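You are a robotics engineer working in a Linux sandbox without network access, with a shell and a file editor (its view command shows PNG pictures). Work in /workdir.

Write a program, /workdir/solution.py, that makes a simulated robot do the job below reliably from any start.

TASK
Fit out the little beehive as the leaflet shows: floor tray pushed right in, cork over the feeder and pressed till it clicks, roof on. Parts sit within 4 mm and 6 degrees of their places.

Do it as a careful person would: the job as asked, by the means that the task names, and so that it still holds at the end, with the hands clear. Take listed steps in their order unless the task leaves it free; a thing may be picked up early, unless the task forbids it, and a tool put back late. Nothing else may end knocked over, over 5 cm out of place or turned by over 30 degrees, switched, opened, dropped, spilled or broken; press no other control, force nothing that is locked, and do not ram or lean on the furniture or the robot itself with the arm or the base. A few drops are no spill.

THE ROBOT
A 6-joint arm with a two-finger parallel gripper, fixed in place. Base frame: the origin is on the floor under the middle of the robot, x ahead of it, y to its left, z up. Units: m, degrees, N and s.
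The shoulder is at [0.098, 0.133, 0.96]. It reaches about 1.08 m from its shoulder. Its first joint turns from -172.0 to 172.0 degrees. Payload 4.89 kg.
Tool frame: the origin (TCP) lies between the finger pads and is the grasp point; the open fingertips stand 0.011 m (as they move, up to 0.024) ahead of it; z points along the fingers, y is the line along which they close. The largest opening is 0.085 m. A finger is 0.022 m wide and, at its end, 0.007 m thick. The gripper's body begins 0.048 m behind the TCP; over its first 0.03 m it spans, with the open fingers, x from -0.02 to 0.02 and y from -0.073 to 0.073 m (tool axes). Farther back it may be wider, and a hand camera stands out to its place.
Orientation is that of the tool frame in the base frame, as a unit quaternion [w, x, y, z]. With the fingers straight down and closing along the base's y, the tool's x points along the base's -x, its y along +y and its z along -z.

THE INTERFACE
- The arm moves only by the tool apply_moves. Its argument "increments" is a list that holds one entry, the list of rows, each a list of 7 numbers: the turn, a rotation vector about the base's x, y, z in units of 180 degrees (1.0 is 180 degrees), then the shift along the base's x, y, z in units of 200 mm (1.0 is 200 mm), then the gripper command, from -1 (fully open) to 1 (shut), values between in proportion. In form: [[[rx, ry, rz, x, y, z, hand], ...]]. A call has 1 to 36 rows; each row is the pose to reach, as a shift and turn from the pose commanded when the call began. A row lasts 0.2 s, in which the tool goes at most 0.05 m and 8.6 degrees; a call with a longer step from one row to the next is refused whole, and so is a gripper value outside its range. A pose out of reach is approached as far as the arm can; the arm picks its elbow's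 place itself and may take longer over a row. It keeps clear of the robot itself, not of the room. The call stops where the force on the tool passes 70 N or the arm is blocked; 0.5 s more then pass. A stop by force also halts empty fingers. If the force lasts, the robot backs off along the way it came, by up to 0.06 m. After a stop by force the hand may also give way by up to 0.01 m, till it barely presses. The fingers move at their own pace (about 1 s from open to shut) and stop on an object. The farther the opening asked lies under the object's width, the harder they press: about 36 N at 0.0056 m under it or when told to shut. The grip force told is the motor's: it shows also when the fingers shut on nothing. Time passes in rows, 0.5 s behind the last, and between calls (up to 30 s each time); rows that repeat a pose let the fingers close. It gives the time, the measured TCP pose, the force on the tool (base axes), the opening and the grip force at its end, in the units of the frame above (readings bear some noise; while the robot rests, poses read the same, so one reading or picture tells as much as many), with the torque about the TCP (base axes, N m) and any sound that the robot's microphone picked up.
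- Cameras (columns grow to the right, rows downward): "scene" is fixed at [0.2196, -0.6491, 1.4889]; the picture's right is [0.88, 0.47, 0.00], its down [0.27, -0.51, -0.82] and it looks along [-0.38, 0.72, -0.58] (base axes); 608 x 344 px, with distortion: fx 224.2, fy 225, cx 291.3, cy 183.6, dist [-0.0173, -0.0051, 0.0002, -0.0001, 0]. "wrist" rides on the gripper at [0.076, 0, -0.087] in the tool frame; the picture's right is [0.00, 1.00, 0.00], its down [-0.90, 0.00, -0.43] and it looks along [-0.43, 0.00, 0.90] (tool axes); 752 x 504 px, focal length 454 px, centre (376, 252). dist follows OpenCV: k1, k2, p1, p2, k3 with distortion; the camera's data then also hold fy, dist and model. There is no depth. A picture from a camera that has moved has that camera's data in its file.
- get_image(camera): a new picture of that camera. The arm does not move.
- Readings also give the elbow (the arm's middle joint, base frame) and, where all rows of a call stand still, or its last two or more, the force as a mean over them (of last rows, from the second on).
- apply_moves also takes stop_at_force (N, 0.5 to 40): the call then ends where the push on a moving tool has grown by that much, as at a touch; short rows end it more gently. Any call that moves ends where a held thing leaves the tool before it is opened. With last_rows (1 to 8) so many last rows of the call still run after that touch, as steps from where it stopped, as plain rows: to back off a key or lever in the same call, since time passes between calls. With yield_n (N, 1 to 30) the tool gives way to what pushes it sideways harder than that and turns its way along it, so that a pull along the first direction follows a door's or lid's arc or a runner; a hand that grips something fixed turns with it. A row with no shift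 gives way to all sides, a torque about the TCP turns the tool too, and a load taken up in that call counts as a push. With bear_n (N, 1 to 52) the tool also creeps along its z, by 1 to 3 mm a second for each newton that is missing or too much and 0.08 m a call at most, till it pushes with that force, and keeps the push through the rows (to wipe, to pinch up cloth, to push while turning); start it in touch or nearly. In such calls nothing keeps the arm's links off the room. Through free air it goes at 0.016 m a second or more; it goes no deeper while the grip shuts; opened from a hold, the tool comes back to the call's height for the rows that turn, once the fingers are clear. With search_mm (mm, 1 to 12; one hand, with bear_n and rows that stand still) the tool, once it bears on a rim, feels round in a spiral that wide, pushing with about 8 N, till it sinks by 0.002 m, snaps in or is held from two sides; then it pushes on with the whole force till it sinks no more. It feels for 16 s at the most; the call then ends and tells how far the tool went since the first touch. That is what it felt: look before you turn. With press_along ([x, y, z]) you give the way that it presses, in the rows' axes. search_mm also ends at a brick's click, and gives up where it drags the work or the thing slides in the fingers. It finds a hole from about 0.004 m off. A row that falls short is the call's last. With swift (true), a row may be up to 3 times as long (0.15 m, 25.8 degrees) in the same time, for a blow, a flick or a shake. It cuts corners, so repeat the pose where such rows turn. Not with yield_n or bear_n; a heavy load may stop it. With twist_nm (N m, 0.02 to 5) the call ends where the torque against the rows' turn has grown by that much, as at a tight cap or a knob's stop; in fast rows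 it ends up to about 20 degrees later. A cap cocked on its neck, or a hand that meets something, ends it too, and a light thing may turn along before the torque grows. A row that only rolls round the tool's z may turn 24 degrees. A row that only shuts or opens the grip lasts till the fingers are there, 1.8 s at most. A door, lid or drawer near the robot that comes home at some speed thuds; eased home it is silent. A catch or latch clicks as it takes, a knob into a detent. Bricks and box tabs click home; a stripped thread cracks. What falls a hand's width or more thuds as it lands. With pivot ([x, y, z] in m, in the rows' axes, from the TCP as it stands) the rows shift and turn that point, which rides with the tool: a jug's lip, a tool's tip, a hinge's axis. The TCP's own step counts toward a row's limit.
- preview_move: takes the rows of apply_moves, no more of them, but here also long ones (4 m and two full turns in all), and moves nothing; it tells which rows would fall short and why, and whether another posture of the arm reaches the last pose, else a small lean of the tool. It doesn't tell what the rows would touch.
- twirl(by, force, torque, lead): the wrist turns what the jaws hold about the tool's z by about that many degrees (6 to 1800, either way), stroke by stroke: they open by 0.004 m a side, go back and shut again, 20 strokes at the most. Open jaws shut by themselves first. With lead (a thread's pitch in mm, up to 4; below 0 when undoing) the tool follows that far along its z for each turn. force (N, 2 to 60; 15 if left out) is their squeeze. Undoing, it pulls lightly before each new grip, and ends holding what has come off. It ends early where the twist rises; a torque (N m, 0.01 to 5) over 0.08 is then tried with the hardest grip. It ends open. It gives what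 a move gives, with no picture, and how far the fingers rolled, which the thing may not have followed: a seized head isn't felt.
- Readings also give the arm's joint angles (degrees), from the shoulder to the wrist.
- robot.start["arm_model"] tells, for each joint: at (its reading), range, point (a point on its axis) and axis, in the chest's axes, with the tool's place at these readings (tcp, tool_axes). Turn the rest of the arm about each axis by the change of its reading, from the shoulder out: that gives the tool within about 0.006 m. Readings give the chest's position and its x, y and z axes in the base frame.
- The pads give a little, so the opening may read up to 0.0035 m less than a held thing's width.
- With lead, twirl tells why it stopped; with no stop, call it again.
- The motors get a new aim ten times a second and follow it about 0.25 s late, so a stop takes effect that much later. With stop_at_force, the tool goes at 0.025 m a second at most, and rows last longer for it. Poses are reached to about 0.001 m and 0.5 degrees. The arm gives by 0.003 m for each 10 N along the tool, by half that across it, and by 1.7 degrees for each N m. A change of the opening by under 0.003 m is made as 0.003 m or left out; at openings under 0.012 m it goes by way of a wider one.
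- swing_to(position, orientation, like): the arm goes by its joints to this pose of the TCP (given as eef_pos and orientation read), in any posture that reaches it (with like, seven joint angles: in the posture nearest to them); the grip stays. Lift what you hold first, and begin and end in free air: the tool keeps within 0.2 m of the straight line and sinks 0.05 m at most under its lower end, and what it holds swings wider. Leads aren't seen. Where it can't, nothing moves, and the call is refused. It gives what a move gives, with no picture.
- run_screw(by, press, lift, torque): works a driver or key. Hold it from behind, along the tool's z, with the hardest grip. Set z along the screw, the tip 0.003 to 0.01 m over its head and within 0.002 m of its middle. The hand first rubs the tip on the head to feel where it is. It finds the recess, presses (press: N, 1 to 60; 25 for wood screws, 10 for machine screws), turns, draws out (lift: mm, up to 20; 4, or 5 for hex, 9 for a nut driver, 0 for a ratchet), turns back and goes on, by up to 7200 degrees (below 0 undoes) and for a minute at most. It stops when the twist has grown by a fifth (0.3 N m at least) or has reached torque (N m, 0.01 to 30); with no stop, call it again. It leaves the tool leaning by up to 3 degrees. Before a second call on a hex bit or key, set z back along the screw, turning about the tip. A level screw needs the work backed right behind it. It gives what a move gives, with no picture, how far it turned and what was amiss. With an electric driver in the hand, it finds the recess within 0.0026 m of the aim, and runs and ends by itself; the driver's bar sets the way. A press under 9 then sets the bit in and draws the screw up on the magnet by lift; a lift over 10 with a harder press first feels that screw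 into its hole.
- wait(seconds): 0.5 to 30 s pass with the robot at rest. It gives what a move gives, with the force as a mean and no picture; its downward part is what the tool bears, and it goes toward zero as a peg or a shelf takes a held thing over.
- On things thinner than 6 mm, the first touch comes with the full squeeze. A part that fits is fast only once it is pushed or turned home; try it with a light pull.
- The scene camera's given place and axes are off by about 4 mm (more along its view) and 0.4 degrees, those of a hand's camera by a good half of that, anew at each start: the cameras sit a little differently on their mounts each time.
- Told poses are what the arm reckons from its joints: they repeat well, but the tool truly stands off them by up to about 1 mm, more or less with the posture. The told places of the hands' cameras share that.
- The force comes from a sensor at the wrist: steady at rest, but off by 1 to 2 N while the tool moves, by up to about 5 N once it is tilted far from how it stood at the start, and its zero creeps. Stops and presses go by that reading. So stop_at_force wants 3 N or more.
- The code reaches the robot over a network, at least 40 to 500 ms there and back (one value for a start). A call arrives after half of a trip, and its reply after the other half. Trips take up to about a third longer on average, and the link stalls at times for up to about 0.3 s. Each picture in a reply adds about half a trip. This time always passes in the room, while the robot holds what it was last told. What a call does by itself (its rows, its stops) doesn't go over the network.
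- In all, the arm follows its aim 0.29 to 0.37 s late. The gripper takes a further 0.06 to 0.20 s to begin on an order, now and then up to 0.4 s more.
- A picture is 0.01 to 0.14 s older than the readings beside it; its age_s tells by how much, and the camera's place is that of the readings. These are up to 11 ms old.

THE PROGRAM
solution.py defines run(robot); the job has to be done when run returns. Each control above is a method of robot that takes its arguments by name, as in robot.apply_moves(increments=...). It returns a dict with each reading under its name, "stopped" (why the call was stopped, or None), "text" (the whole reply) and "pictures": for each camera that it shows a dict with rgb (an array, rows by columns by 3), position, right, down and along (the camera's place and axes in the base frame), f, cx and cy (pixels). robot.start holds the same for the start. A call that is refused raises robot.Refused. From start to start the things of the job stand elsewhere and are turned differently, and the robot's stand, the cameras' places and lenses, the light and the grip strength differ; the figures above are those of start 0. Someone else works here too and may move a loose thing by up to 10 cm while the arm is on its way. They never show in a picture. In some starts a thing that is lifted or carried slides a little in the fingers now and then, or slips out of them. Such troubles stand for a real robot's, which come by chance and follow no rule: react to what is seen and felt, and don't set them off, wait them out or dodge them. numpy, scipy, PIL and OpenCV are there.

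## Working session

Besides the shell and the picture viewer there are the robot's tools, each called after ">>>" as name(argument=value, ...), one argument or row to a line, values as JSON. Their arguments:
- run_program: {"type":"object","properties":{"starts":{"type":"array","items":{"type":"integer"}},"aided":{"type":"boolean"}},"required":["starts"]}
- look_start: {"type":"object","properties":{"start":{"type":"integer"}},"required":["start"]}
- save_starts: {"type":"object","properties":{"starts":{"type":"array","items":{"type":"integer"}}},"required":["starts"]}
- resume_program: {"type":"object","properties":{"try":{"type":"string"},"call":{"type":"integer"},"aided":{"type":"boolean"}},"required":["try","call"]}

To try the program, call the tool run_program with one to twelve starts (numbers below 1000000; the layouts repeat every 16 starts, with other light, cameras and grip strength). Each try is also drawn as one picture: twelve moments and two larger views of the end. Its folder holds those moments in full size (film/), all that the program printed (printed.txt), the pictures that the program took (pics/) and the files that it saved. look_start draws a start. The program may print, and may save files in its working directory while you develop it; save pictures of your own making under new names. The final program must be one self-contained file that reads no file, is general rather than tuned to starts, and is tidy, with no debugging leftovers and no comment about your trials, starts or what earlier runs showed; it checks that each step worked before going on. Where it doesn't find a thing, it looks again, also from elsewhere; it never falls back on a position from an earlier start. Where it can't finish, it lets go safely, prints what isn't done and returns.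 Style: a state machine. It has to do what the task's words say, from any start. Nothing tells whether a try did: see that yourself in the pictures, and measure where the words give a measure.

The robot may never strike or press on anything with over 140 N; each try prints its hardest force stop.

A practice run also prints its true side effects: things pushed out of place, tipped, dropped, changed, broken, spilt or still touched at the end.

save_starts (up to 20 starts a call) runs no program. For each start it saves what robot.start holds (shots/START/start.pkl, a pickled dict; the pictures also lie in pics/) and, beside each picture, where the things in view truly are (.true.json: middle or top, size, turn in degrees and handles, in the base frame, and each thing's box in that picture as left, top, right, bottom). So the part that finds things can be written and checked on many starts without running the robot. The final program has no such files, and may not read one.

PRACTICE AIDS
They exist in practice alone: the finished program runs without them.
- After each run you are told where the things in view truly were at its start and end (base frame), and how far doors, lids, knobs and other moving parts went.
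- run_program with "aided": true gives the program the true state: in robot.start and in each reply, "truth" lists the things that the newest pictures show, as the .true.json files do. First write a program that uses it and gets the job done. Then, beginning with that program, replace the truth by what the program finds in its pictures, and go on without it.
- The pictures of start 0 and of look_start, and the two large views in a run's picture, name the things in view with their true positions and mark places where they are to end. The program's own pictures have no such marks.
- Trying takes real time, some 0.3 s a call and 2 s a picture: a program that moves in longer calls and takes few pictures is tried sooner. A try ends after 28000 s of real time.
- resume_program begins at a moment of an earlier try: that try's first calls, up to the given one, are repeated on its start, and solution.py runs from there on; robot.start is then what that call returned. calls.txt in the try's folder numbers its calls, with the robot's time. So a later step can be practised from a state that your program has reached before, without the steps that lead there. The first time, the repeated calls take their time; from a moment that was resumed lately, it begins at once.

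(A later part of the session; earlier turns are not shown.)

```bash
cd /workdir; wc -l dev/*.py; cat dev/build.sh; cat dev/p1_geom.py dev/p2_parts.py
```

```text
   43 dev/base0.py
   32 dev/dbg.py
   25 dev/dimfit.py
   39 dev/e1.py
   11 dev/e2.py
   15 dev/e3.py
   23 dev/e4.py
   25 dev/lay.py
   18 dev/ld.py
  198 dev/p1_geom.py
  121 dev/p2_parts.py
  205 dev/p3_view.py
  159 dev/p4_arm.py
   99 dev/p5_find.py
   96 dev/p6_things.py
  139 dev/p7_scene.py
  219 dev/p8_skills.py
  223 dev/p9_job.py
   18 dev/show.py
   41 dev/tools.py
   21 dev/u.py
 1770 total
#!/bin/bash
cd /workdir; cat dev/p[0-9]_*.py "$@" > solution.py; python3 -m py_compile solution.py && wc -l solution.py
"""Fits out the little beehive as its leaflet shows.

The hand camera finds each part by fitting its solid model to the edges in the pictures. A state machine then takes
the leaflet's steps in order; each one plans a grasp and a way, looks at the part in the hand, sets it in with force
stops, and checks the outcome by sight before the next begins.
"""
import copy
import functools
import itertools

import cv2
import numpy as np
from scipy.spatial import ConvexHull
from scipy.spatial.transform import Rotation

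MM = 0.001
TABLE = 0.74
X, Y, Z = np.eye(3)


# ---------------------------------------------------------------- poses

def unit(v):
    return np.asarray(v, float) / np.linalg.norm(v)


def pose(p=(0, 0, 0), R=None):
    T = np.eye(4)
    T[:3, 3] = p
    if R is not None:
        T[:3, :3] = R
    return T


def shift(x=0.0, y=0.0, z=0.0):
    return pose((x, y, z))


def at_mm(x, y, z):
    return shift(x * MM, y * MM, z * MM)


def turn(axis, degrees):
    return pose(R=cv2.Rodrigues(unit(axis) * np.radians(degrees))[0])


def planar(x, y, yaw, z=TABLE):
    c, s = np.cos(np.radians(yaw)), np.sin(np.radians(yaw))
    return np.array([[c, -s, 0, x], [s, c, 0, y], [0, 0, 1, z], [0, 0, 0, 1.0]])


def planars(places):
    """A stack of poses on the table, from rows of x, y and yaw."""
    poses = np.tile(shift(z=TABLE), (len(places), 1, 1))
    c, s = np.cos(np.radians(places[:, 2])), np.sin(np.radians(places[:, 2]))
    poses[:, 0, 0], poses[:, 0, 1], poses[:, 1, 0], poses[:, 1, 1], poses[:, :2, 3] = c, -s, s, c, places[:, :2]
    return poses


def twist(v):
    """The pose of a shift (first three) and a rotation vector (last three)."""
    return pose(v[:3], cv2.Rodrigues(np.array(v[3:], float))[0])


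def inv(T):
    return pose(-T[:3, :3].T @ T[:3, 3], T[:3, :3].T)


def move(T, points):
    return np.asarray(points) @ T[:3, :3].T + T[:3, 3]


def rotvec(R):
    return Rotation.from_matrix(R[:3, :3]).as_rotvec()


def resting(shape, T):
    """The pose T, raised or lowered until the shape stands on the level zero."""
    return shift(z=-move(T, shape.corners)[:, 2].min()) @ T


def yaw_of(T):
    return np.degrees(np.arctan2(T[1, 0], T[0, 0]))


def levelled(T):
    """The nearest pose that stands flat on the table."""
    return planar(T[0, 3], T[1, 3], yaw_of(T))


def tilt_of(T):
    return np.degrees(np.arccos(np.clip(T[2, 2], -1, 1)))


def wrap(degrees):
    return (degrees + 180.0) % 360.0 - 180.0


def apart(A, B):
    """Distance and angle between two poses."""
    cos = (np.trace(A[:3, :3].T @ B[:3, :3]) - 1) / 2
    return np.linalg.norm(A[:3, 3] - B[:3, 3]), np.degrees(np.arccos(np.clip(cos, -1, 1)))


def blend(A, B, t):
    R = cv2.Rodrigues(rotvec(B[:3, :3] @ A[:3, :3].T) * t)[0] @ A[:3, :3]
    return pose(A[:3, 3] + (B[:3, 3] - A[:3, 3]) * t, R)


# ---------------------------------------------------------------- shapes

class Solid:
    """A convex piece of a thing, given by its corners in mm."""

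    def __init__(self, corners, drawn=True):
        self.corners, self.drawn = np.array(corners, float) * MM, drawn
        self.planes = np.unique(np.round(ConvexHull(self.corners).equations, 7) + 0.0, axis=0)

    def edge_points(self, spacing):
        """Rows of a point on an edge, the edge's direction and the normals of its two faces."""
        on = np.abs(self.corners @ self.planes[:, :3].T + self.planes[:, 3]) < 1e-6
        rows = []
        for i, j in itertools.combinations(range(len(self.planes)), 2):
            ends = self.corners[on[:, i] & on[:, j]]
            if len(ends) >= 2:
                a, b = max(itertools.combinations(ends, 2), key=lambda pair: np.linalg.norm(pair[0] - pair[1]))
                count = max(1, round(np.linalg.norm(b - a) / (spacing * MM)))
                rows += [np.r_[a + (b - a) * (k + 0.5) / count, unit(b - a), self.planes[i, :3], self.planes[j, :3]]
                         for k in range(count)]
        return np.array(rows)


def box(xs, ys, zs, drawn=True):
    return Solid(list(itertools.product(xs, ys, zs)), drawn)


def prism(outline, axis, ends, drawn=True):
    return Solid([np.insert(np.array(p, float), axis, e) for p in outline for e in ends], drawn)


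def circle(x, y, radius, n=20):
    a = np.arange(n) * 2 * np.pi / n
    return np.stack([x + radius * np.cos(a), y + radius * np.sin(a)], 1)


def both(half):
    return -half, half


class Bulk:
    """The room that a thing made of solids takes up."""

    def __init__(self, solids):
        self.solids = solids
        self.corners = np.vstack([s.corners for s in solids])
        self.low, self.high = self.corners.min(0), self.corners.max(0)
        self.middle = (self.low + self.high) / 2
        self.radius = np.linalg.norm(self.corners - self.middle, axis=1).max()
        self.planes = np.vstack([s.planes for s in solids])
        self.first = np.cumsum([0] + [len(s.planes) for s in solids[:-1]])

    def depth(self, points):
        """About how far the points lie outside; below zero inside."""
        d = points @ self.planes[:, :3].T + self.planes[:, 3]
        return np.maximum.reduceat(d, self.first, axis=1).min(1)

    def hides(self, points, eye):
        """Whether the thing stands between each point and the eye."""
        d0 = points @ self.planes[:, :3].T + self.planes[:, 3]
        rate = self.planes[:, :3] @ eye + self.planes[:, 3] - d0
        rate[np.abs(rate) < 1e-12] = 1e-12
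        t = -d0 / rate
        enter = np.maximum.reduceat(np.where(rate < 0, t, 0.0), self.first, axis=1)
        leave = np.minimum.reduceat(np.where(rate > 0, t, 1.0), self.first, axis=1)
        return (np.maximum(enter, 0) < np.minimum(leave, 1)).any(1)


class Shape(Bulk):
    """A thing's bulk, with points along its outer edges and along marks (lines and their normals) drawn on it."""

    def __init__(self, solids, spacing=5.0, marks=()):
        super().__init__(solids)
        rows = np.vstack([s.edge_points(spacing) for s in solids if s.drawn])
        p, m, n = rows[:, :3], rows[:, 6:9], rows[:, 9:]
        rows = rows[(self.depth(p + MM * (0.3 * m - 0.2 * n)) > 0) & (self.depth(p + MM * (0.3 * n - 0.2 * m)) > 0)]
        for line, normal in marks:
            line = np.array(line) * MM
            rows = np.vstack([rows] + [np.r_[(a + b) / 2, unit(b - a), normal, normal] for a, b in zip(line, line[1:])])
        self.points, self.tangents, self.left, self.right = np.split(rows, 4, axis=1)
        self.sharp = (np.sum(self.left * self.right, 1) < 0.88) | np.all(self.left == self.right, 1)
        self.cage = self._cage()

    def _cage(self):
        """Points that stand for the shape in tests of room: along its outer edges and over its underside."""
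        xs, ys = (np.linspace(a, b, 2 + int((b - a) / 0.02)) for a, b in zip(self.low[:2], self.high[:2]))
        under = np.array([(x, y, self.low[2]) for x in xs for y in ys])
        edges = Solid(self.corners / MM).edge_points(16)[:, :3]
        return np.vstack([p[self.depth(p) < 0.5 * MM] for p in (edges, under)] + [self.corners[ConvexHull(self.corners).vertices]])


# ---------------------------------------------------------------- the parts (mm, origin under the middle)

FRAME_SLOTS = (-88.7, -53.0, -17.3, 18.4)
GROOVE, FEEDER_BAY, ENTRANCE, FEED_HOLE = 45.0, 80.9, -53.2, 81.0
RACK_SLOTS, RACK_SHEET = (-85, -43, -1, 41), 85
RIM, LEDGE, FLOOR, BOARD_REST = 146, 127, 26, 140


def hive_shape():
    solids = [box(both(122), both(68), (0, 8)), box(both(122), both(68), (18, FLOOR)),
              box((-105, 122), both(56), (8, 18), drawn=False),
              box((ENTRANCE - 50, ENTRANCE + 50), (-98, -68), (20, FLOOR))]
    for s in (-1, 1):
        solids += [box(both(122), (56 * s, 68 * s), (8, 18)),
                   box(both(122), (62 * s, 68 * s), (FLOOR, RIM)),
                   box((116 * s, 122 * s), both(62), (FLOOR, RIM)),
                   box(both(116), (56 * s, 62 * s), (FLOOR, LEDGE), drawn=False),
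                   box((110 * s, 116 * s), both(56), (FLOOR, LEDGE), drawn=False),
                   box((ENTRANCE + 30.8 * s, ENTRANCE + 36 * s), (-73, -68), (FLOOR, 66)),
                   box((ENTRANCE + 26 * s, ENTRANCE + 36 * s), (-76, -73), (FLOOR, 66))]
        for x in FRAME_SLOTS[:3]:
            solids.append(box((x + 11.3, x + 24.4), (56 * s, 62 * s), (LEDGE, 139.5)))
        solids.append(box((30, 107.5), (56 * s, 62 * s), (LEDGE, 139.5)))
    marks = [(np.insert(circle(56.5, 77.5, r), 1, -68, axis=1), -Y) for r in (24, 11.3)]
    for normal, ends in ((-Y, [(-122, -68), (122, -68)]), (Y, [(-122, 68), (122, 68)]),
                         (-X, [(-122, -68), (-122, 68)]), (X, [(122, -68), (122, 68)])):
        marks.append((np.c_[np.linspace(*ends, 24), np.full(24, FLOOR)], normal))
    return Shape(solids, 5, marks)


def rack_shape():
    blocks = ((-107.5, -95), (-75, -53), (-33, -11), (9, 31), (51, 81.5), (88.5, 107.5))
    return Shape([box(both(107.5), both(55), (0, 8))] + [box(b, both(55), (8, 28)) for b in blocks], 6)


HIVE = hive_shape()
RACK = rack_shape()
TRAY = Shape([prism([(-98.5, -55), (100, -55), (105, -50), (105, 50), (100, 55), (-98.5, 55)], 2, (0, 3)),
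              box((-104.8, -98.5), both(40), (0, 28))], 4)
GATE = Shape([box(both(30), (-3, 0), (8, 72)), box(both(4), (-26, -3), (54, 72))]
             + [box(xs, (-3, 0), (0, 8)) for xs in ((-30, -18.2), (-11.8, -8.2), both(1.8), (8.2, 11.8), (18.2, 30))], 2.5)
EXCLUDER = Shape([box(both(2), both(55.5), (97, 111)), box(both(2), both(49.5), (0, 6)),
                  box(both(2), (-55.5, -49.5), (0, 97)), box(both(2), (49.5, 55.5), (0, 97))], 3)
FEEDER = Shape([box((24.5 * s, 27.5 * s), both(54.5), (0, 104)) for s in (-1, 1)]
               + [box(both(24.5), (51.5 * s, 54.5 * s), (0, 104)) for s in (-1, 1)]
               + [box(both(24.5), both(4), (3, 104)), box(both(24.5), both(51.5), (0, 3), drawn=False)], 4)
FRAME = Shape([box(both(9), both(60), (92, 100)), box(both(8), both(41), (0, 6)),
               box(both(8), (-47, -41), (0, 92)), box(both(8), (41, 47), (0, 92)),
               box(both(5), both(41), (6, 92), drawn=False)], 3)
BOARD = Shape([box(both(115), both(61), (0, 6)), prism(circle(0, 0, 10, 16), 2, (6, 22))], 4,
              [(np.c_[circle(FEED_HOLE, 0, 15, 32), np.full(32, 6)], Z)])
CORK = Shape([prism(circle(0, 0, 20, 32), 2, (7, 19)), prism(circle(0, 0, 14), 2, (0, 7), drawn=False)], 3)
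ROOF = Shape([prism([(-88, 30), (-86.5, 25), (86.5, 25), (88, 30), (0, 62)], 0, both(138)),
              box(both(138), both(9), (50, 76)), box(both(130), both(76), (0, 25), drawn=False)], 5)
STAND = Shape([box((2.5 * s, 25 * s), both(32), (0, 26)) for s in (-1, 1)]
              + [box(both(2.5), both(32), (0, 6), drawn=False)], 4)
LOADED_RACK = Shape(RACK.solids + [Solid(s.corners / MM + (x, 0, 8), s.drawn) for x in RACK_SLOTS for s in FRAME.solids]
                    + [Solid(s.corners / MM + (RACK_SHEET, 0, 8)) for s in EXCLUDER.solids], 7)


# ---------------------------------------------------------------- the hand

WIDEST = 0.085
CAMERA = pose((0.076, 0, -0.087), np.array([[0, 1, 0], [-0.9035, 0, -0.4286], [-0.4286, 0, 0.9035]]).T)


def tip_ahead(opening):
    """How far the fingertips stand ahead of the TCP."""
    return 0.011 + np.sqrt(0.0575 ** 2 - (opening / 2 - 0.0055) ** 2) - 0.044


def outer_link(opening):
    """The two ends (y, z in mm) of a finger's outer link."""
    y = opening / 2 / MM
    return np.array([(y + 25.7, tip_ahead(opening) / MM - 51), (55.3 + 0.16 * y, -63.5 - 0.56 * y)])


def finger_outlines(opening):
    """Corners of convex pieces that cover the fingers, in the tool frame."""
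    y, z = opening / 2 / MM, tip_ahead(opening) / MM
    pad = [(y + d, z + e) for d, e in ((0, 0), (7, -2), (0, -38), (11, -14), (11, -38))]
    link = [(y + d, z + e) for d, e in ((2, -38), (14, -38), (30, -50), (30, -62), (2, -62))]
    inner = [(y + 2, z - 46), (y + 14, z - 46), (6, -75), (25, -75)]
    outer = np.vstack([circle(*end, 6.5, 8) for end in outer_link(opening)])
    return [np.array([(x, s * a, e) for x in both(half) for a, e in outline]) * MM
            for s in (-1, 1) for half, outline in ((11, pad), (13, link), (19, inner), (12, outer))]


def pad_shape(opening):
    """The edges of the finger pads, in the tool frame."""
    y, z = opening / 2 / MM, tip_ahead(opening) / MM
    lines = []
    for s in (-1, 1):
        lines += [((11, s * (y + 1.15), z - 36), (11, s * (y + 1.15), z - 7), X),
                  ((11, s * (y + 6.45), z - 36), (11, s * (y + 6.45), z - 7), X),
                  ((11, s * (y + 2), z - 37.45), (11, s * (y + 6), z - 37.45), X),
                  ((-11, s * y, z - 33), (-11, s * y, z - 7), -s * Y),
                  ((-5, s * y, z), (5, s * y, z), -s * Y)]
    marks = [(np.linspace(a, b, 2 + int(np.linalg.norm(np.subtract(a, b)) / 1.2)), n) for a, b, n in lines]
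    return Shape([box(both(1), both(1), (-60, -58))], 5, marks)


def hand_spheres(opening):
    """Spheres (x, y, z, radius) that fill the hand and its camera, in the tool frame; the fingers' come first."""
    y, z = opening / 2 / MM, tip_ahead(opening) / MM
    rows = []
    for s in (-1, 1):
        rows += [(x, s * (y + 3.7), z - d, 3.7) for x in (-7.5, 0, 7.5) for d in (3.5, 10)]
        rows += [(x, s * (y + 5.5), z - d, 5.5) for x in (-5.5, 5.5) for d in (17, 25, 33)]
    for s in (-1, 1):
        rows += [(x, s * (y + 10), z - 44, 8) for x in (-11, 0, 11)]
        rows += [(x, s * a, e, 8) for x in (-5, 5) for a, e in np.linspace(*outer_link(opening), 4)]
        rows += [(0, s * (y / 2 + 8), -64, 19), (0, s * 26, -90, 24)]
    rows += [(0, 0, -68, 20), (0, 0, -95, 33), (0, 0, -125, 39), (0, 0, -160, 42), (0, 0, -195, 42),
             (82, 0, -100, 33), (48, 0, -120, 20)]
    return np.array(rows) * MM


FINGER_SPHERES = 24
```

```bash
cd /workdir; cat dev/p3_view.py dev/p4_arm.py
```

```text
# ---------------------------------------------------------------- pictures and edge fitting

class Mount:
    """How the hand camera truly sits, as a correction to its told place, and how firmly that is known."""

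    def __init__(self):
        self.error = np.zeros(6)
        self.firmness = np.diag(1 / spread((3, 3, 3, 0.25, 0.25, 0.25)) ** 2)


class View:
    """A picture of the hand camera."""

    def __init__(self, picture, tool, opening, mount):
        self.rgb, self.tool, self.opening, self.mount = picture["rgb"], tool, opening, mount
        axes = np.array([picture["right"], picture["down"], picture["along"]], float).T
        u, _, vt = np.linalg.svd(axes)
        self.told = pose(picture["position"], u @ vt)
        self.f = np.array([picture["f"], picture.get("fy", picture["f"])])
        self.centre = np.array([picture["cx"], picture["cy"]]) - 0.5
        self.dist = np.array(picture.get("dist", np.zeros(5)), float)
        self.size = np.array(self.rgb.shape[1::-1])
        self.smooth = cv2.GaussianBlur(np.sqrt(self.rgb.astype(np.float32) + 8) * 16, (0, 0), 0.7)
        self.hand, self.shades = self._hand_mask(), {}

    @property
    def camera(self):
        return self.told @ twist(self.mount.error)

    def seen_from(self, tool):
        """The same camera with the tool at another pose, to tell what would be in sight from there."""
        view = copy.copy(self)
        view.told, view.tool = tool @ inv(self.tool) @ self.told, tool
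        return view

    def _hand_mask(self):
        mask = np.zeros(self.rgb.shape[:2], np.uint8)
        for corners in finger_outlines(self.opening):
            uv = self.project(move(self.tool, corners))[0]
            cv2.fillConvexPoly(mask, cv2.convexHull(uv.astype(np.int32)), 1)
        return cv2.dilate(mask, np.ones((9, 9), np.uint8)) > 0

    def project(self, points, border=3):
        """Pixels of points in the base frame, and whether they lie in the picture."""
        q = move(inv(self.camera), points)
        xy = q[..., :2] / np.maximum(q[..., 2:], 0.005)
        ahead = q[..., 2] > 0.02
        if self.dist.any():
            k1, k2, p1, p2, k3 = self.dist
            x, y = xy[..., 0], xy[..., 1]
            r = np.minimum(x * x + y * y, 2.0)
            xy = xy * (1 + r * (k1 + r * (k2 + r * k3)))[..., None] + np.stack(
                [2 * p1 * x * y + p2 * (r + 2 * x * x), p1 * (r + 2 * y * y) + 2 * p2 * x * y], -1)
        uv = xy * self.f + self.centre
        return uv, ahead & (uv > border).all(-1) & (uv < self.size - 1 - border).all(-1)

    def pixels(self, points):
        """Rows and columns of points, and whether the camera can see them past the fingers."""
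        uv, inside = self.project(points)
        col = np.clip(uv[..., 0] + 0.5, 0, self.size[0] - 1).astype(int)
        row = np.clip(uv[..., 1] + 0.5, 0, self.size[1] - 1).astype(int)
        return row, col, inside & ~self.hand[row, col]

    def on_level(self, uv, z):
        """Where the rays through these pixels meet the level z."""
        K = np.array([[self.f[0], 0, self.centre[0]], [0, self.f[1], self.centre[1]], [0, 0, 1]])
        xy = cv2.undistortPoints(np.array(uv, float).reshape(-1, 1, 2), K, self.dist).reshape(-1, 2)
        C = self.camera
        rays = np.c_[xy, np.ones(len(xy))] @ C[:3, :3].T
        return C[:3, 3] + rays * ((z - C[2, 3]) / np.minimum(rays[:, 2], -1e-3))[:, None]

    def unhidden(self, points, things):
        clear = np.ones(len(points), bool)
        for shape, T in things:
            back = inv(T)
            clear &= ~shape.hides(move(back, points), move(back, self.camera[:3, 3]))
        return clear

    def visible(self, shape, T, others=(), past_hand=False):
        """Indices of the shape's edge points that show in this picture."""
        sight = move(inv(T), self.camera[:3, 3]) - shape.points
        sight /= np.linalg.norm(sight, axis=1, keepdims=True)
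        a, b = np.sum(sight * shape.left, 1), np.sum(sight * shape.right, 1)
        points = move(T, shape.points)
        seen = self.project(points)[1] if past_hand else self.pixels(points)[2]
        seen &= np.where(shape.sharp, np.maximum(a, b) > 0.05, a * b < 0)
        k = np.flatnonzero(seen & (np.abs(np.sum(sight * shape.tangents, 1)) < 0.97))
        lifted = move(T, shape.points[k] + 0.2 * MM * (shape.left[k] + shape.right[k]))
        return k[self.unhidden(lifted, [(shape, T), *others])]

    def edge_hits(self, shape, T, k, reach):
        """For edge points: their pixels, normals, the offsets to the likeliest picture edge, and which have one."""
        uv = self.project(move(T, shape.points[k]))[0]
        along = self.project(move(T, shape.points[k] + 0.2 * MM * shape.tangents[k]))[0] - uv
        along /= np.linalg.norm(along, axis=1, keepdims=True) + 1e-9
        normal = np.stack([-along[:, 1], along[:, 0]], 1)
        steps = np.arange(-np.ceil(reach) - 1, np.ceil(reach) + 1.1, 0.5)
        spots = uv[:, None] + steps[None, :, None] * normal[:, None]
        profile = 0
        for side in (-2, -1, 0, 1, 2):
            at = (spots + side * along[:, None]).astype(np.float32)
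            profile = profile + cv2.remap(self.smooth, at[..., 0], at[..., 1], cv2.INTER_LINEAR) / 5
        slope = np.linalg.norm(profile[:, 2:] - profile[:, :-2], axis=2)
        before, peak, after = slope[:, :-2], slope[:, 1:-1], slope[:, 2:]
        offsets = steps[2:-2] + 0.25 * (before - after) / np.minimum(before - 2 * peak + after, -1e-6)
        is_peak = (peak >= before) & (peak > after) & (peak > 3.5)
        merit = np.where(is_peak, np.sqrt(np.minimum(peak, 40)) * np.exp(-(offsets / reach) ** 2), 0)
        best = merit.argmax(1)
        rows = np.arange(len(k))
        return uv, normal, offsets[rows, best], merit[rows, best] > 0.5

    def equations(self, shape, T, k, reach):
        """Weighted least-squares rows that draw the edges onto the picture's: by the thing's twist, by the mount's."""
        _, normal, offset, found = self.edge_hits(shape, T, k, reach)
        p, normal, offset = shape.points[k][found], normal[found], offset[found]
        to_camera = inv(self.camera) @ T
        q = move(to_camera, p)
        n = normal * self.f / q[:, 2:]
        pull = np.c_[n, -np.sum(n * q[:, :2], 1) / q[:, 2]]
        local = pull @ to_camera[:3, :3]
        weight = 1 / np.sqrt(1 + (offset / (0.25 * reach)) ** 2)
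        by_thing = np.c_[local, np.cross(p, local)] * weight[:, None]
        by_mount = -np.c_[pull, np.cross(q, pull)] * weight[:, None]
        return by_thing, by_mount, offset * weight


ON_TABLE = (50, 50, 0.02, 0.01, 0.01, 30)
FREE = (20, 20, 20, 20, 20, 20)


def spread(sigmas):
    """A pose's uncertainty, from mm and degrees to m and radians."""
    return np.array(sigmas, float) * np.r_[[MM] * 3, [np.pi / 180] * 3]


def fit(views, shape, T, sigmas=ON_TABLE, others=(), reaches=(6, 4, 3, 2, 2, 1.5, 1.5), pivot=np.eye(4), prior=None):
    """Draws the pose T onto the pictures' edges; sigmas tell how far it may stray from the prior, in the pivot's axes."""
    carry = np.kron(np.eye(2), pivot[:3, :3])
    carry[:3, 3:] = np.cross(pivot[:3, 3], np.eye(3)).T @ pivot[:3, :3]
    prior = T if prior is None else prior
    stiff = np.diag(1 / spread(sigmas) ** 2)
    for i, reach in enumerate(reaches):
        if i % 3 == 0:
            seen = [(v, k) for v in views for k in [v.visible(shape, T, others)] if len(k)]
        off = inv(prior @ pivot) @ T @ pivot
        H, g = stiff.copy(), -stiff @ np.r_[off[:3, 3], rotvec(off)]
        for view, k in seen:
            J, _, r = view.equations(shape, T, k, reach)
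            J = J @ carry
            H += J.T @ J
            g += J.T @ r
        T = T @ pivot @ twist(np.linalg.solve(H, g)) @ inv(pivot)
    return T


def edge_match(views, shape, T, others=()):
    """The share of the shape's visible edge points that lie on a picture edge, and their number."""
    good = total = 0
    for view in views:
        k = view.visible(shape, T, others)
        if len(k):
            _, _, offset, found = view.edge_hits(shape, T, k, 2.0)
            good += np.sum(found * np.exp(-(offset / 1.1) ** 2))
            total += len(k)
    return good / max(total, 1), total


def calibrate(mount, views, things):
    """Fits the camera's mount to the open finger pads and to things (shape, pose) on the table; gives their poses."""
    pads, things = pad_shape(views[0].opening), [(shape, levelled(T)) for shape, T in things]
    stiff, prior = np.tile(1 / spread(ON_TABLE) ** 2, 1 + len(things)), mount.error
    for reach in (4, 3, 3, 2, 2, 1.5, 1.5, 1.5):
        H, g = np.diag(stiff), np.zeros(len(stiff))
        H[:6, :6], g[:6] = mount.firmness, mount.firmness @ (prior - mount.error)
        for view in views:
            for i, (shape, T) in enumerate(things):
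                k = view.visible(shape, T, things[:i] + things[i + 1:])
                if len(k):
                    by_thing, by_mount, r = view.equations(shape, T, k, reach)
                    J, at = np.c_[by_mount, by_thing], np.r_[0:6, 6 + 6 * i:12 + 6 * i]
                    H[np.ix_(at, at)] += J.T @ J
                    g[at] += J.T @ r
            _, J, r = view.equations(pads, view.tool, view.visible(pads, view.tool, past_hand=True), reach + 1)
            H[:6, :6] += J.T @ J / len(views)
            g[:6] += J.T @ r / len(views)
        step = np.linalg.solve(H, g).reshape(-1, 6)
        mount.error = mount.error + step[0]
        things = [(shape, T @ twist(s)) for (shape, T), s in zip(things, step[1:])]
    mount.firmness = np.linalg.inv(np.linalg.inv(H)[:6, :6])
    return [T for _, T in things]


def line_up(mount, views):
    """A first guess of the mount: the shift that puts the finger pads' edges on the strongest edges in the pictures."""
    view, pads = views[0], pad_shape(views[0].opening)
    mean = cv2.GaussianBlur(np.mean([v.smooth.mean(-1) for v in views], 0), (0, 0), 1.5)
    slopes = np.stack(np.gradient(mean)[::-1], -1)
    k = view.visible(pads, view.tool, past_hand=True)
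    normals, points = view.edge_hits(pads, view.tool, k, 1)[1], move(view.tool, pads.points[k])
    shifts = np.array(list(itertools.product(np.arange(-6, 6.1, 0.5) * MM, repeat=3)))
    uv = view.project(points - (shifts @ view.camera[:3, :3].T)[:, None])[0]
    col, row = np.clip(uv + 0.5, 0, view.size - 1).astype(int).transpose(2, 0, 1)
    mount.error = mount.error + np.r_[shifts[np.sqrt(np.abs(np.sum(slopes[row, col] * normals, -1))).sum(1).argmax()], 0, 0, 0]


# ---------------------------------------------------------------- the arm

class Kinematics:
    """The arm's joints for tool poses and back, in the elbow-up posture. Angles are in degrees."""

    UPPER, FORE, SIDE, WRIST, HAND = 0.425, 0.392, 0.134, 0.1, 0.242

    def __init__(self, start):
        model = start["arm_model"]
        self.shoulder = np.array(start["chest position"]) + model["point"][0]
        limits = np.delete(np.array(model["range"], float), 2, axis=0)
        self.low = np.maximum(limits[:, 0] + 4, [-120, -60, 13, -60, 18, -180])
        self.high = np.minimum(limits[:, 1] - 4, [120, 110, 152, 215, 162, 180])

    def joints(self, poses):
        """Joint angles for a stack of poses; NaN where one is out of reach."""
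        poses = np.asarray(poses).reshape(-1, 4, 4)
        ahead, across = poses[:, :3, 2], poses[:, :3, 0]
        w = poses[:, :3, 3] - self.HAND * ahead - self.shoulder
        with np.errstate(invalid="ignore"):
            base = np.arctan2(w[:, 1], w[:, 0]) - np.arcsin(self.SIDE / np.hypot(w[:, 0], w[:, 1]))
            out = np.stack([np.cos(base), np.sin(base), 0 * base], 1)
            swing = np.arccos(np.clip(np.sum(ahead * np.cross(Z, out), 1), -1, 1))
            pitch = np.arctan2(-ahead[:, 2], np.sum(ahead * out, 1))
            offset = out * np.sin(pitch)[:, None] + Z * np.cos(pitch)[:, None]
            r, h = np.sum(w * out, 1) - self.WRIST * np.sin(pitch), w[:, 2] - self.WRIST * np.cos(pitch)
            elbow = np.arccos((r * r + h * h - self.UPPER ** 2 - self.FORE ** 2) / (2 * self.UPPER * self.FORE))
            lift = np.arctan2(r, h) - np.arctan2(self.FORE * np.sin(elbow), self.UPPER + self.FORE * np.cos(elbow))
            roll = np.arctan2(np.sum(np.cross(-offset, across) * ahead, 1), np.sum(-offset * across, 1))
            q = np.degrees(np.stack([base, lift, elbow, lift + elbow + np.pi / 2 - pitch, swing, roll], 1))
            q[~((q >= self.low) & (q <= self.high)).all(1)] = np.nan
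        return q

    def reaches(self, poses):
        """Whether the arm can pass through these poses one after the other."""
        q = self.joints(poses)
        return not np.isnan(q).any() and (len(q) < 2 or np.abs(np.diff(q, axis=0)).max() < 40)

    def links(self, q):
        """Elbow, end of the forearm, the two wrist points and the tool's poses for a stack of joint angles."""
        base, lift, elbow, bend, swing, roll = np.radians(np.atleast_2d(q)).T
        out = np.stack([np.cos(base), np.sin(base), 0 * base], 1)
        side = np.cross(Z, out)

        def leaning(angle):
            return out * np.sin(angle)[:, None] + Z * np.cos(angle)[:, None]

        pitch = lift + elbow + np.pi / 2 - bend
        knee = self.shoulder + self.UPPER * leaning(lift)
        fore = knee + self.FORE * leaning(lift + elbow)
        first = fore + self.SIDE * side
        second = first + self.WRIST * leaning(pitch)
        ahead = leaning(pitch + np.pi / 2) * np.sin(swing)[:, None] + side * np.cos(swing)[:, None]
        across = -leaning(pitch) * np.cos(roll)[:, None] - np.cross(ahead, leaning(pitch)) * np.sin(roll)[:, None]
        poses = np.tile(np.eye(4), (len(base), 1, 1))
        poses[:, :3] = np.stack([across, np.cross(ahead, across), ahead, second + self.HAND * ahead], 2)
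        return knee, fore, first, second, poses

    def spheres(self, q):
        """Spheres (x, y, z, radius) along the forearm and the wrist, for a stack of joint angles."""
        knee, fore, first, second, _ = self.links(q)
        runs = ((knee, fore, (0.3, 0.45, 0.6, 0.72, 0.84, 0.94)), (fore, first, (-0.1, 0.25, 0.6, 0.95)),
                (first, second, (0.3, 0.65, 1.05)))
        centres = np.stack([a + (b - a) * t for a, b, ts in runs for t in ts], 1)
        return np.concatenate([centres, np.full(centres.shape[:2] + (1,), 0.046)], 2)


def straight(A, B, step=0.012, degrees=5.0):
    """Poses along the straight way from A to B, both included."""
    distance, angle = apart(A, B)
    return [blend(A, B, t) for t in np.linspace(0, 1, 2 + int(max(distance / step, angle / degrees)))]


def pointing(heading, lean=0.0, roll=0.0):
    """A tool pose that points down, leaning toward the heading; without roll, the camera stands behind it."""
    return turn(Z, heading) @ turn(Y, 180 - lean) @ turn(Z, roll)


def viewing(target, distance, heading, pitch):
    """The tool pose from which the camera looks at the target along this heading, so many degrees below level."""
    camera = shift(*target) @ turn(Z, heading) @ turn(Y, 90 + pitch) @ turn(Z, 90) @ shift(z=-distance)
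    u, _, vt = np.linalg.svd(CAMERA[:3, :3])
    return camera @ inv(pose(CAMERA[:3, 3], u @ vt))


class Arm:
    """Moves the robot. It keeps the latest readings, and the pose last commanded as its aim."""

    def __init__(self, robot):
        self.robot, self.mount = robot, Mount()
        self.kinematics = Kinematics(robot.start)
        self.grip, self.random = -1.0, np.random.default_rng(0)
        self.read(robot.start)
        self.aim = self.tool

    def read(self, reply):
        self.reply = reply
        w, *xyz = reply["orientation"]
        self.tool = pose(reply["eef_pos"], Rotation.from_quat([*xyz, w]).as_matrix())
        self.opening = float(np.clip(reply["opening"], 0, WIDEST + MM))
        self.force = np.array(reply.get("mean force", reply["force"]), float)
        return reply

    def run(self, poses, **options):
        """Goes through the poses, one a row; tells why it was stopped, or None."""
        for first in range(0, len(poses), 36):
            part = poses[first:first + 36]
            rows = [[*(rotvec(T[:3, :3] @ self.aim[:3, :3].T) / np.pi), *((T[:3, 3] - self.aim[:3, 3]) / 0.2), self.grip]
                    for T in part]
            stopped = self.read(self.robot.apply_moves(increments=[np.array(rows, float).tolist()], **options))["stopped"]
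            if stopped:
                passed = [T for a, b in zip([self.aim] + part, part) for T in straight(a, b, 0.2 * MM, 1)]
                nearest = min(passed, key=lambda T: np.dot(apart(T, self.tool), (1, MM)))
                self.aim = nearest if "row's line" in stopped else self.tool
                return stopped
            self.aim = part[-1]
        return None

    def follow(self, way, speed=0.2, spin=38.0, **options):
        """Goes along a way of poses at about this speed (m/s and degrees/s), easing in and out if it is fast."""
        way, fast = [self.aim] + list(way), speed > 0.05
        costs = [max(d / speed, a / spin) + 1e-9 for d, a in map(apart, way, way[1:])]
        times = np.r_[0, np.cumsum(costs)]
        pace = np.ones(int(np.ceil(times[-1] / 0.2)) + fast)
        pace[[0, -1]] = 0.5 if fast else 1
        poses = []
        for t in np.cumsum(pace) / pace.sum() * times[-1]:
            i = min(np.searchsorted(times, t, "right") - 1, len(costs) - 1)
            poses.append(blend(way[i], way[i + 1], (t - times[i]) / costs[i]))
        stopped = self.run(poses + poses[-1:] * fast, **options)
        if fast and not stopped:
            self.aim = blend(self.aim, self.tool, 0.4)
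        return stopped

    def settle(self, target, points, tolerance, weights=(1, 1, 0.3)):
        """Comes to a pose in free air anew until these points of the tool frame stand within the tolerance.

        The arm leaves out small corrections, but each fresh approach ends a little differently.
        """
        for tries in range(12):
            error = move(self.tool, points) - move(target, points)
            if np.linalg.norm(error * weights, axis=1).max() < tolerance * (1 + 0.07 * tries):
                break
            self.aim = blend(self.aim, self.tool, 1 / (tries + 2))
            signs = self.random.choice((-1, 1), 5)
            aside = pose(target[:3, 3] + np.r_[signs[:2], 1] * 1.3 * MM, (turn(signs[2:], 0.9) @ target)[:3, :3])
            self.run([aside, target, target])
        note("settle", tries, np.abs(error).max(0) * 1000)
        self.aim = target

    def open_to(self, opening):
        grip, self.grip = self.grip, float(np.clip(1 - 2 * opening / WIDEST, -1, 1))
        if grip != self.grip:
            self.run([self.aim])

    def picture(self):
        return View(self.robot.get_image(camera="wrist")["pictures"]["wrist"], self.tool, self.opening, self.mount)
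```

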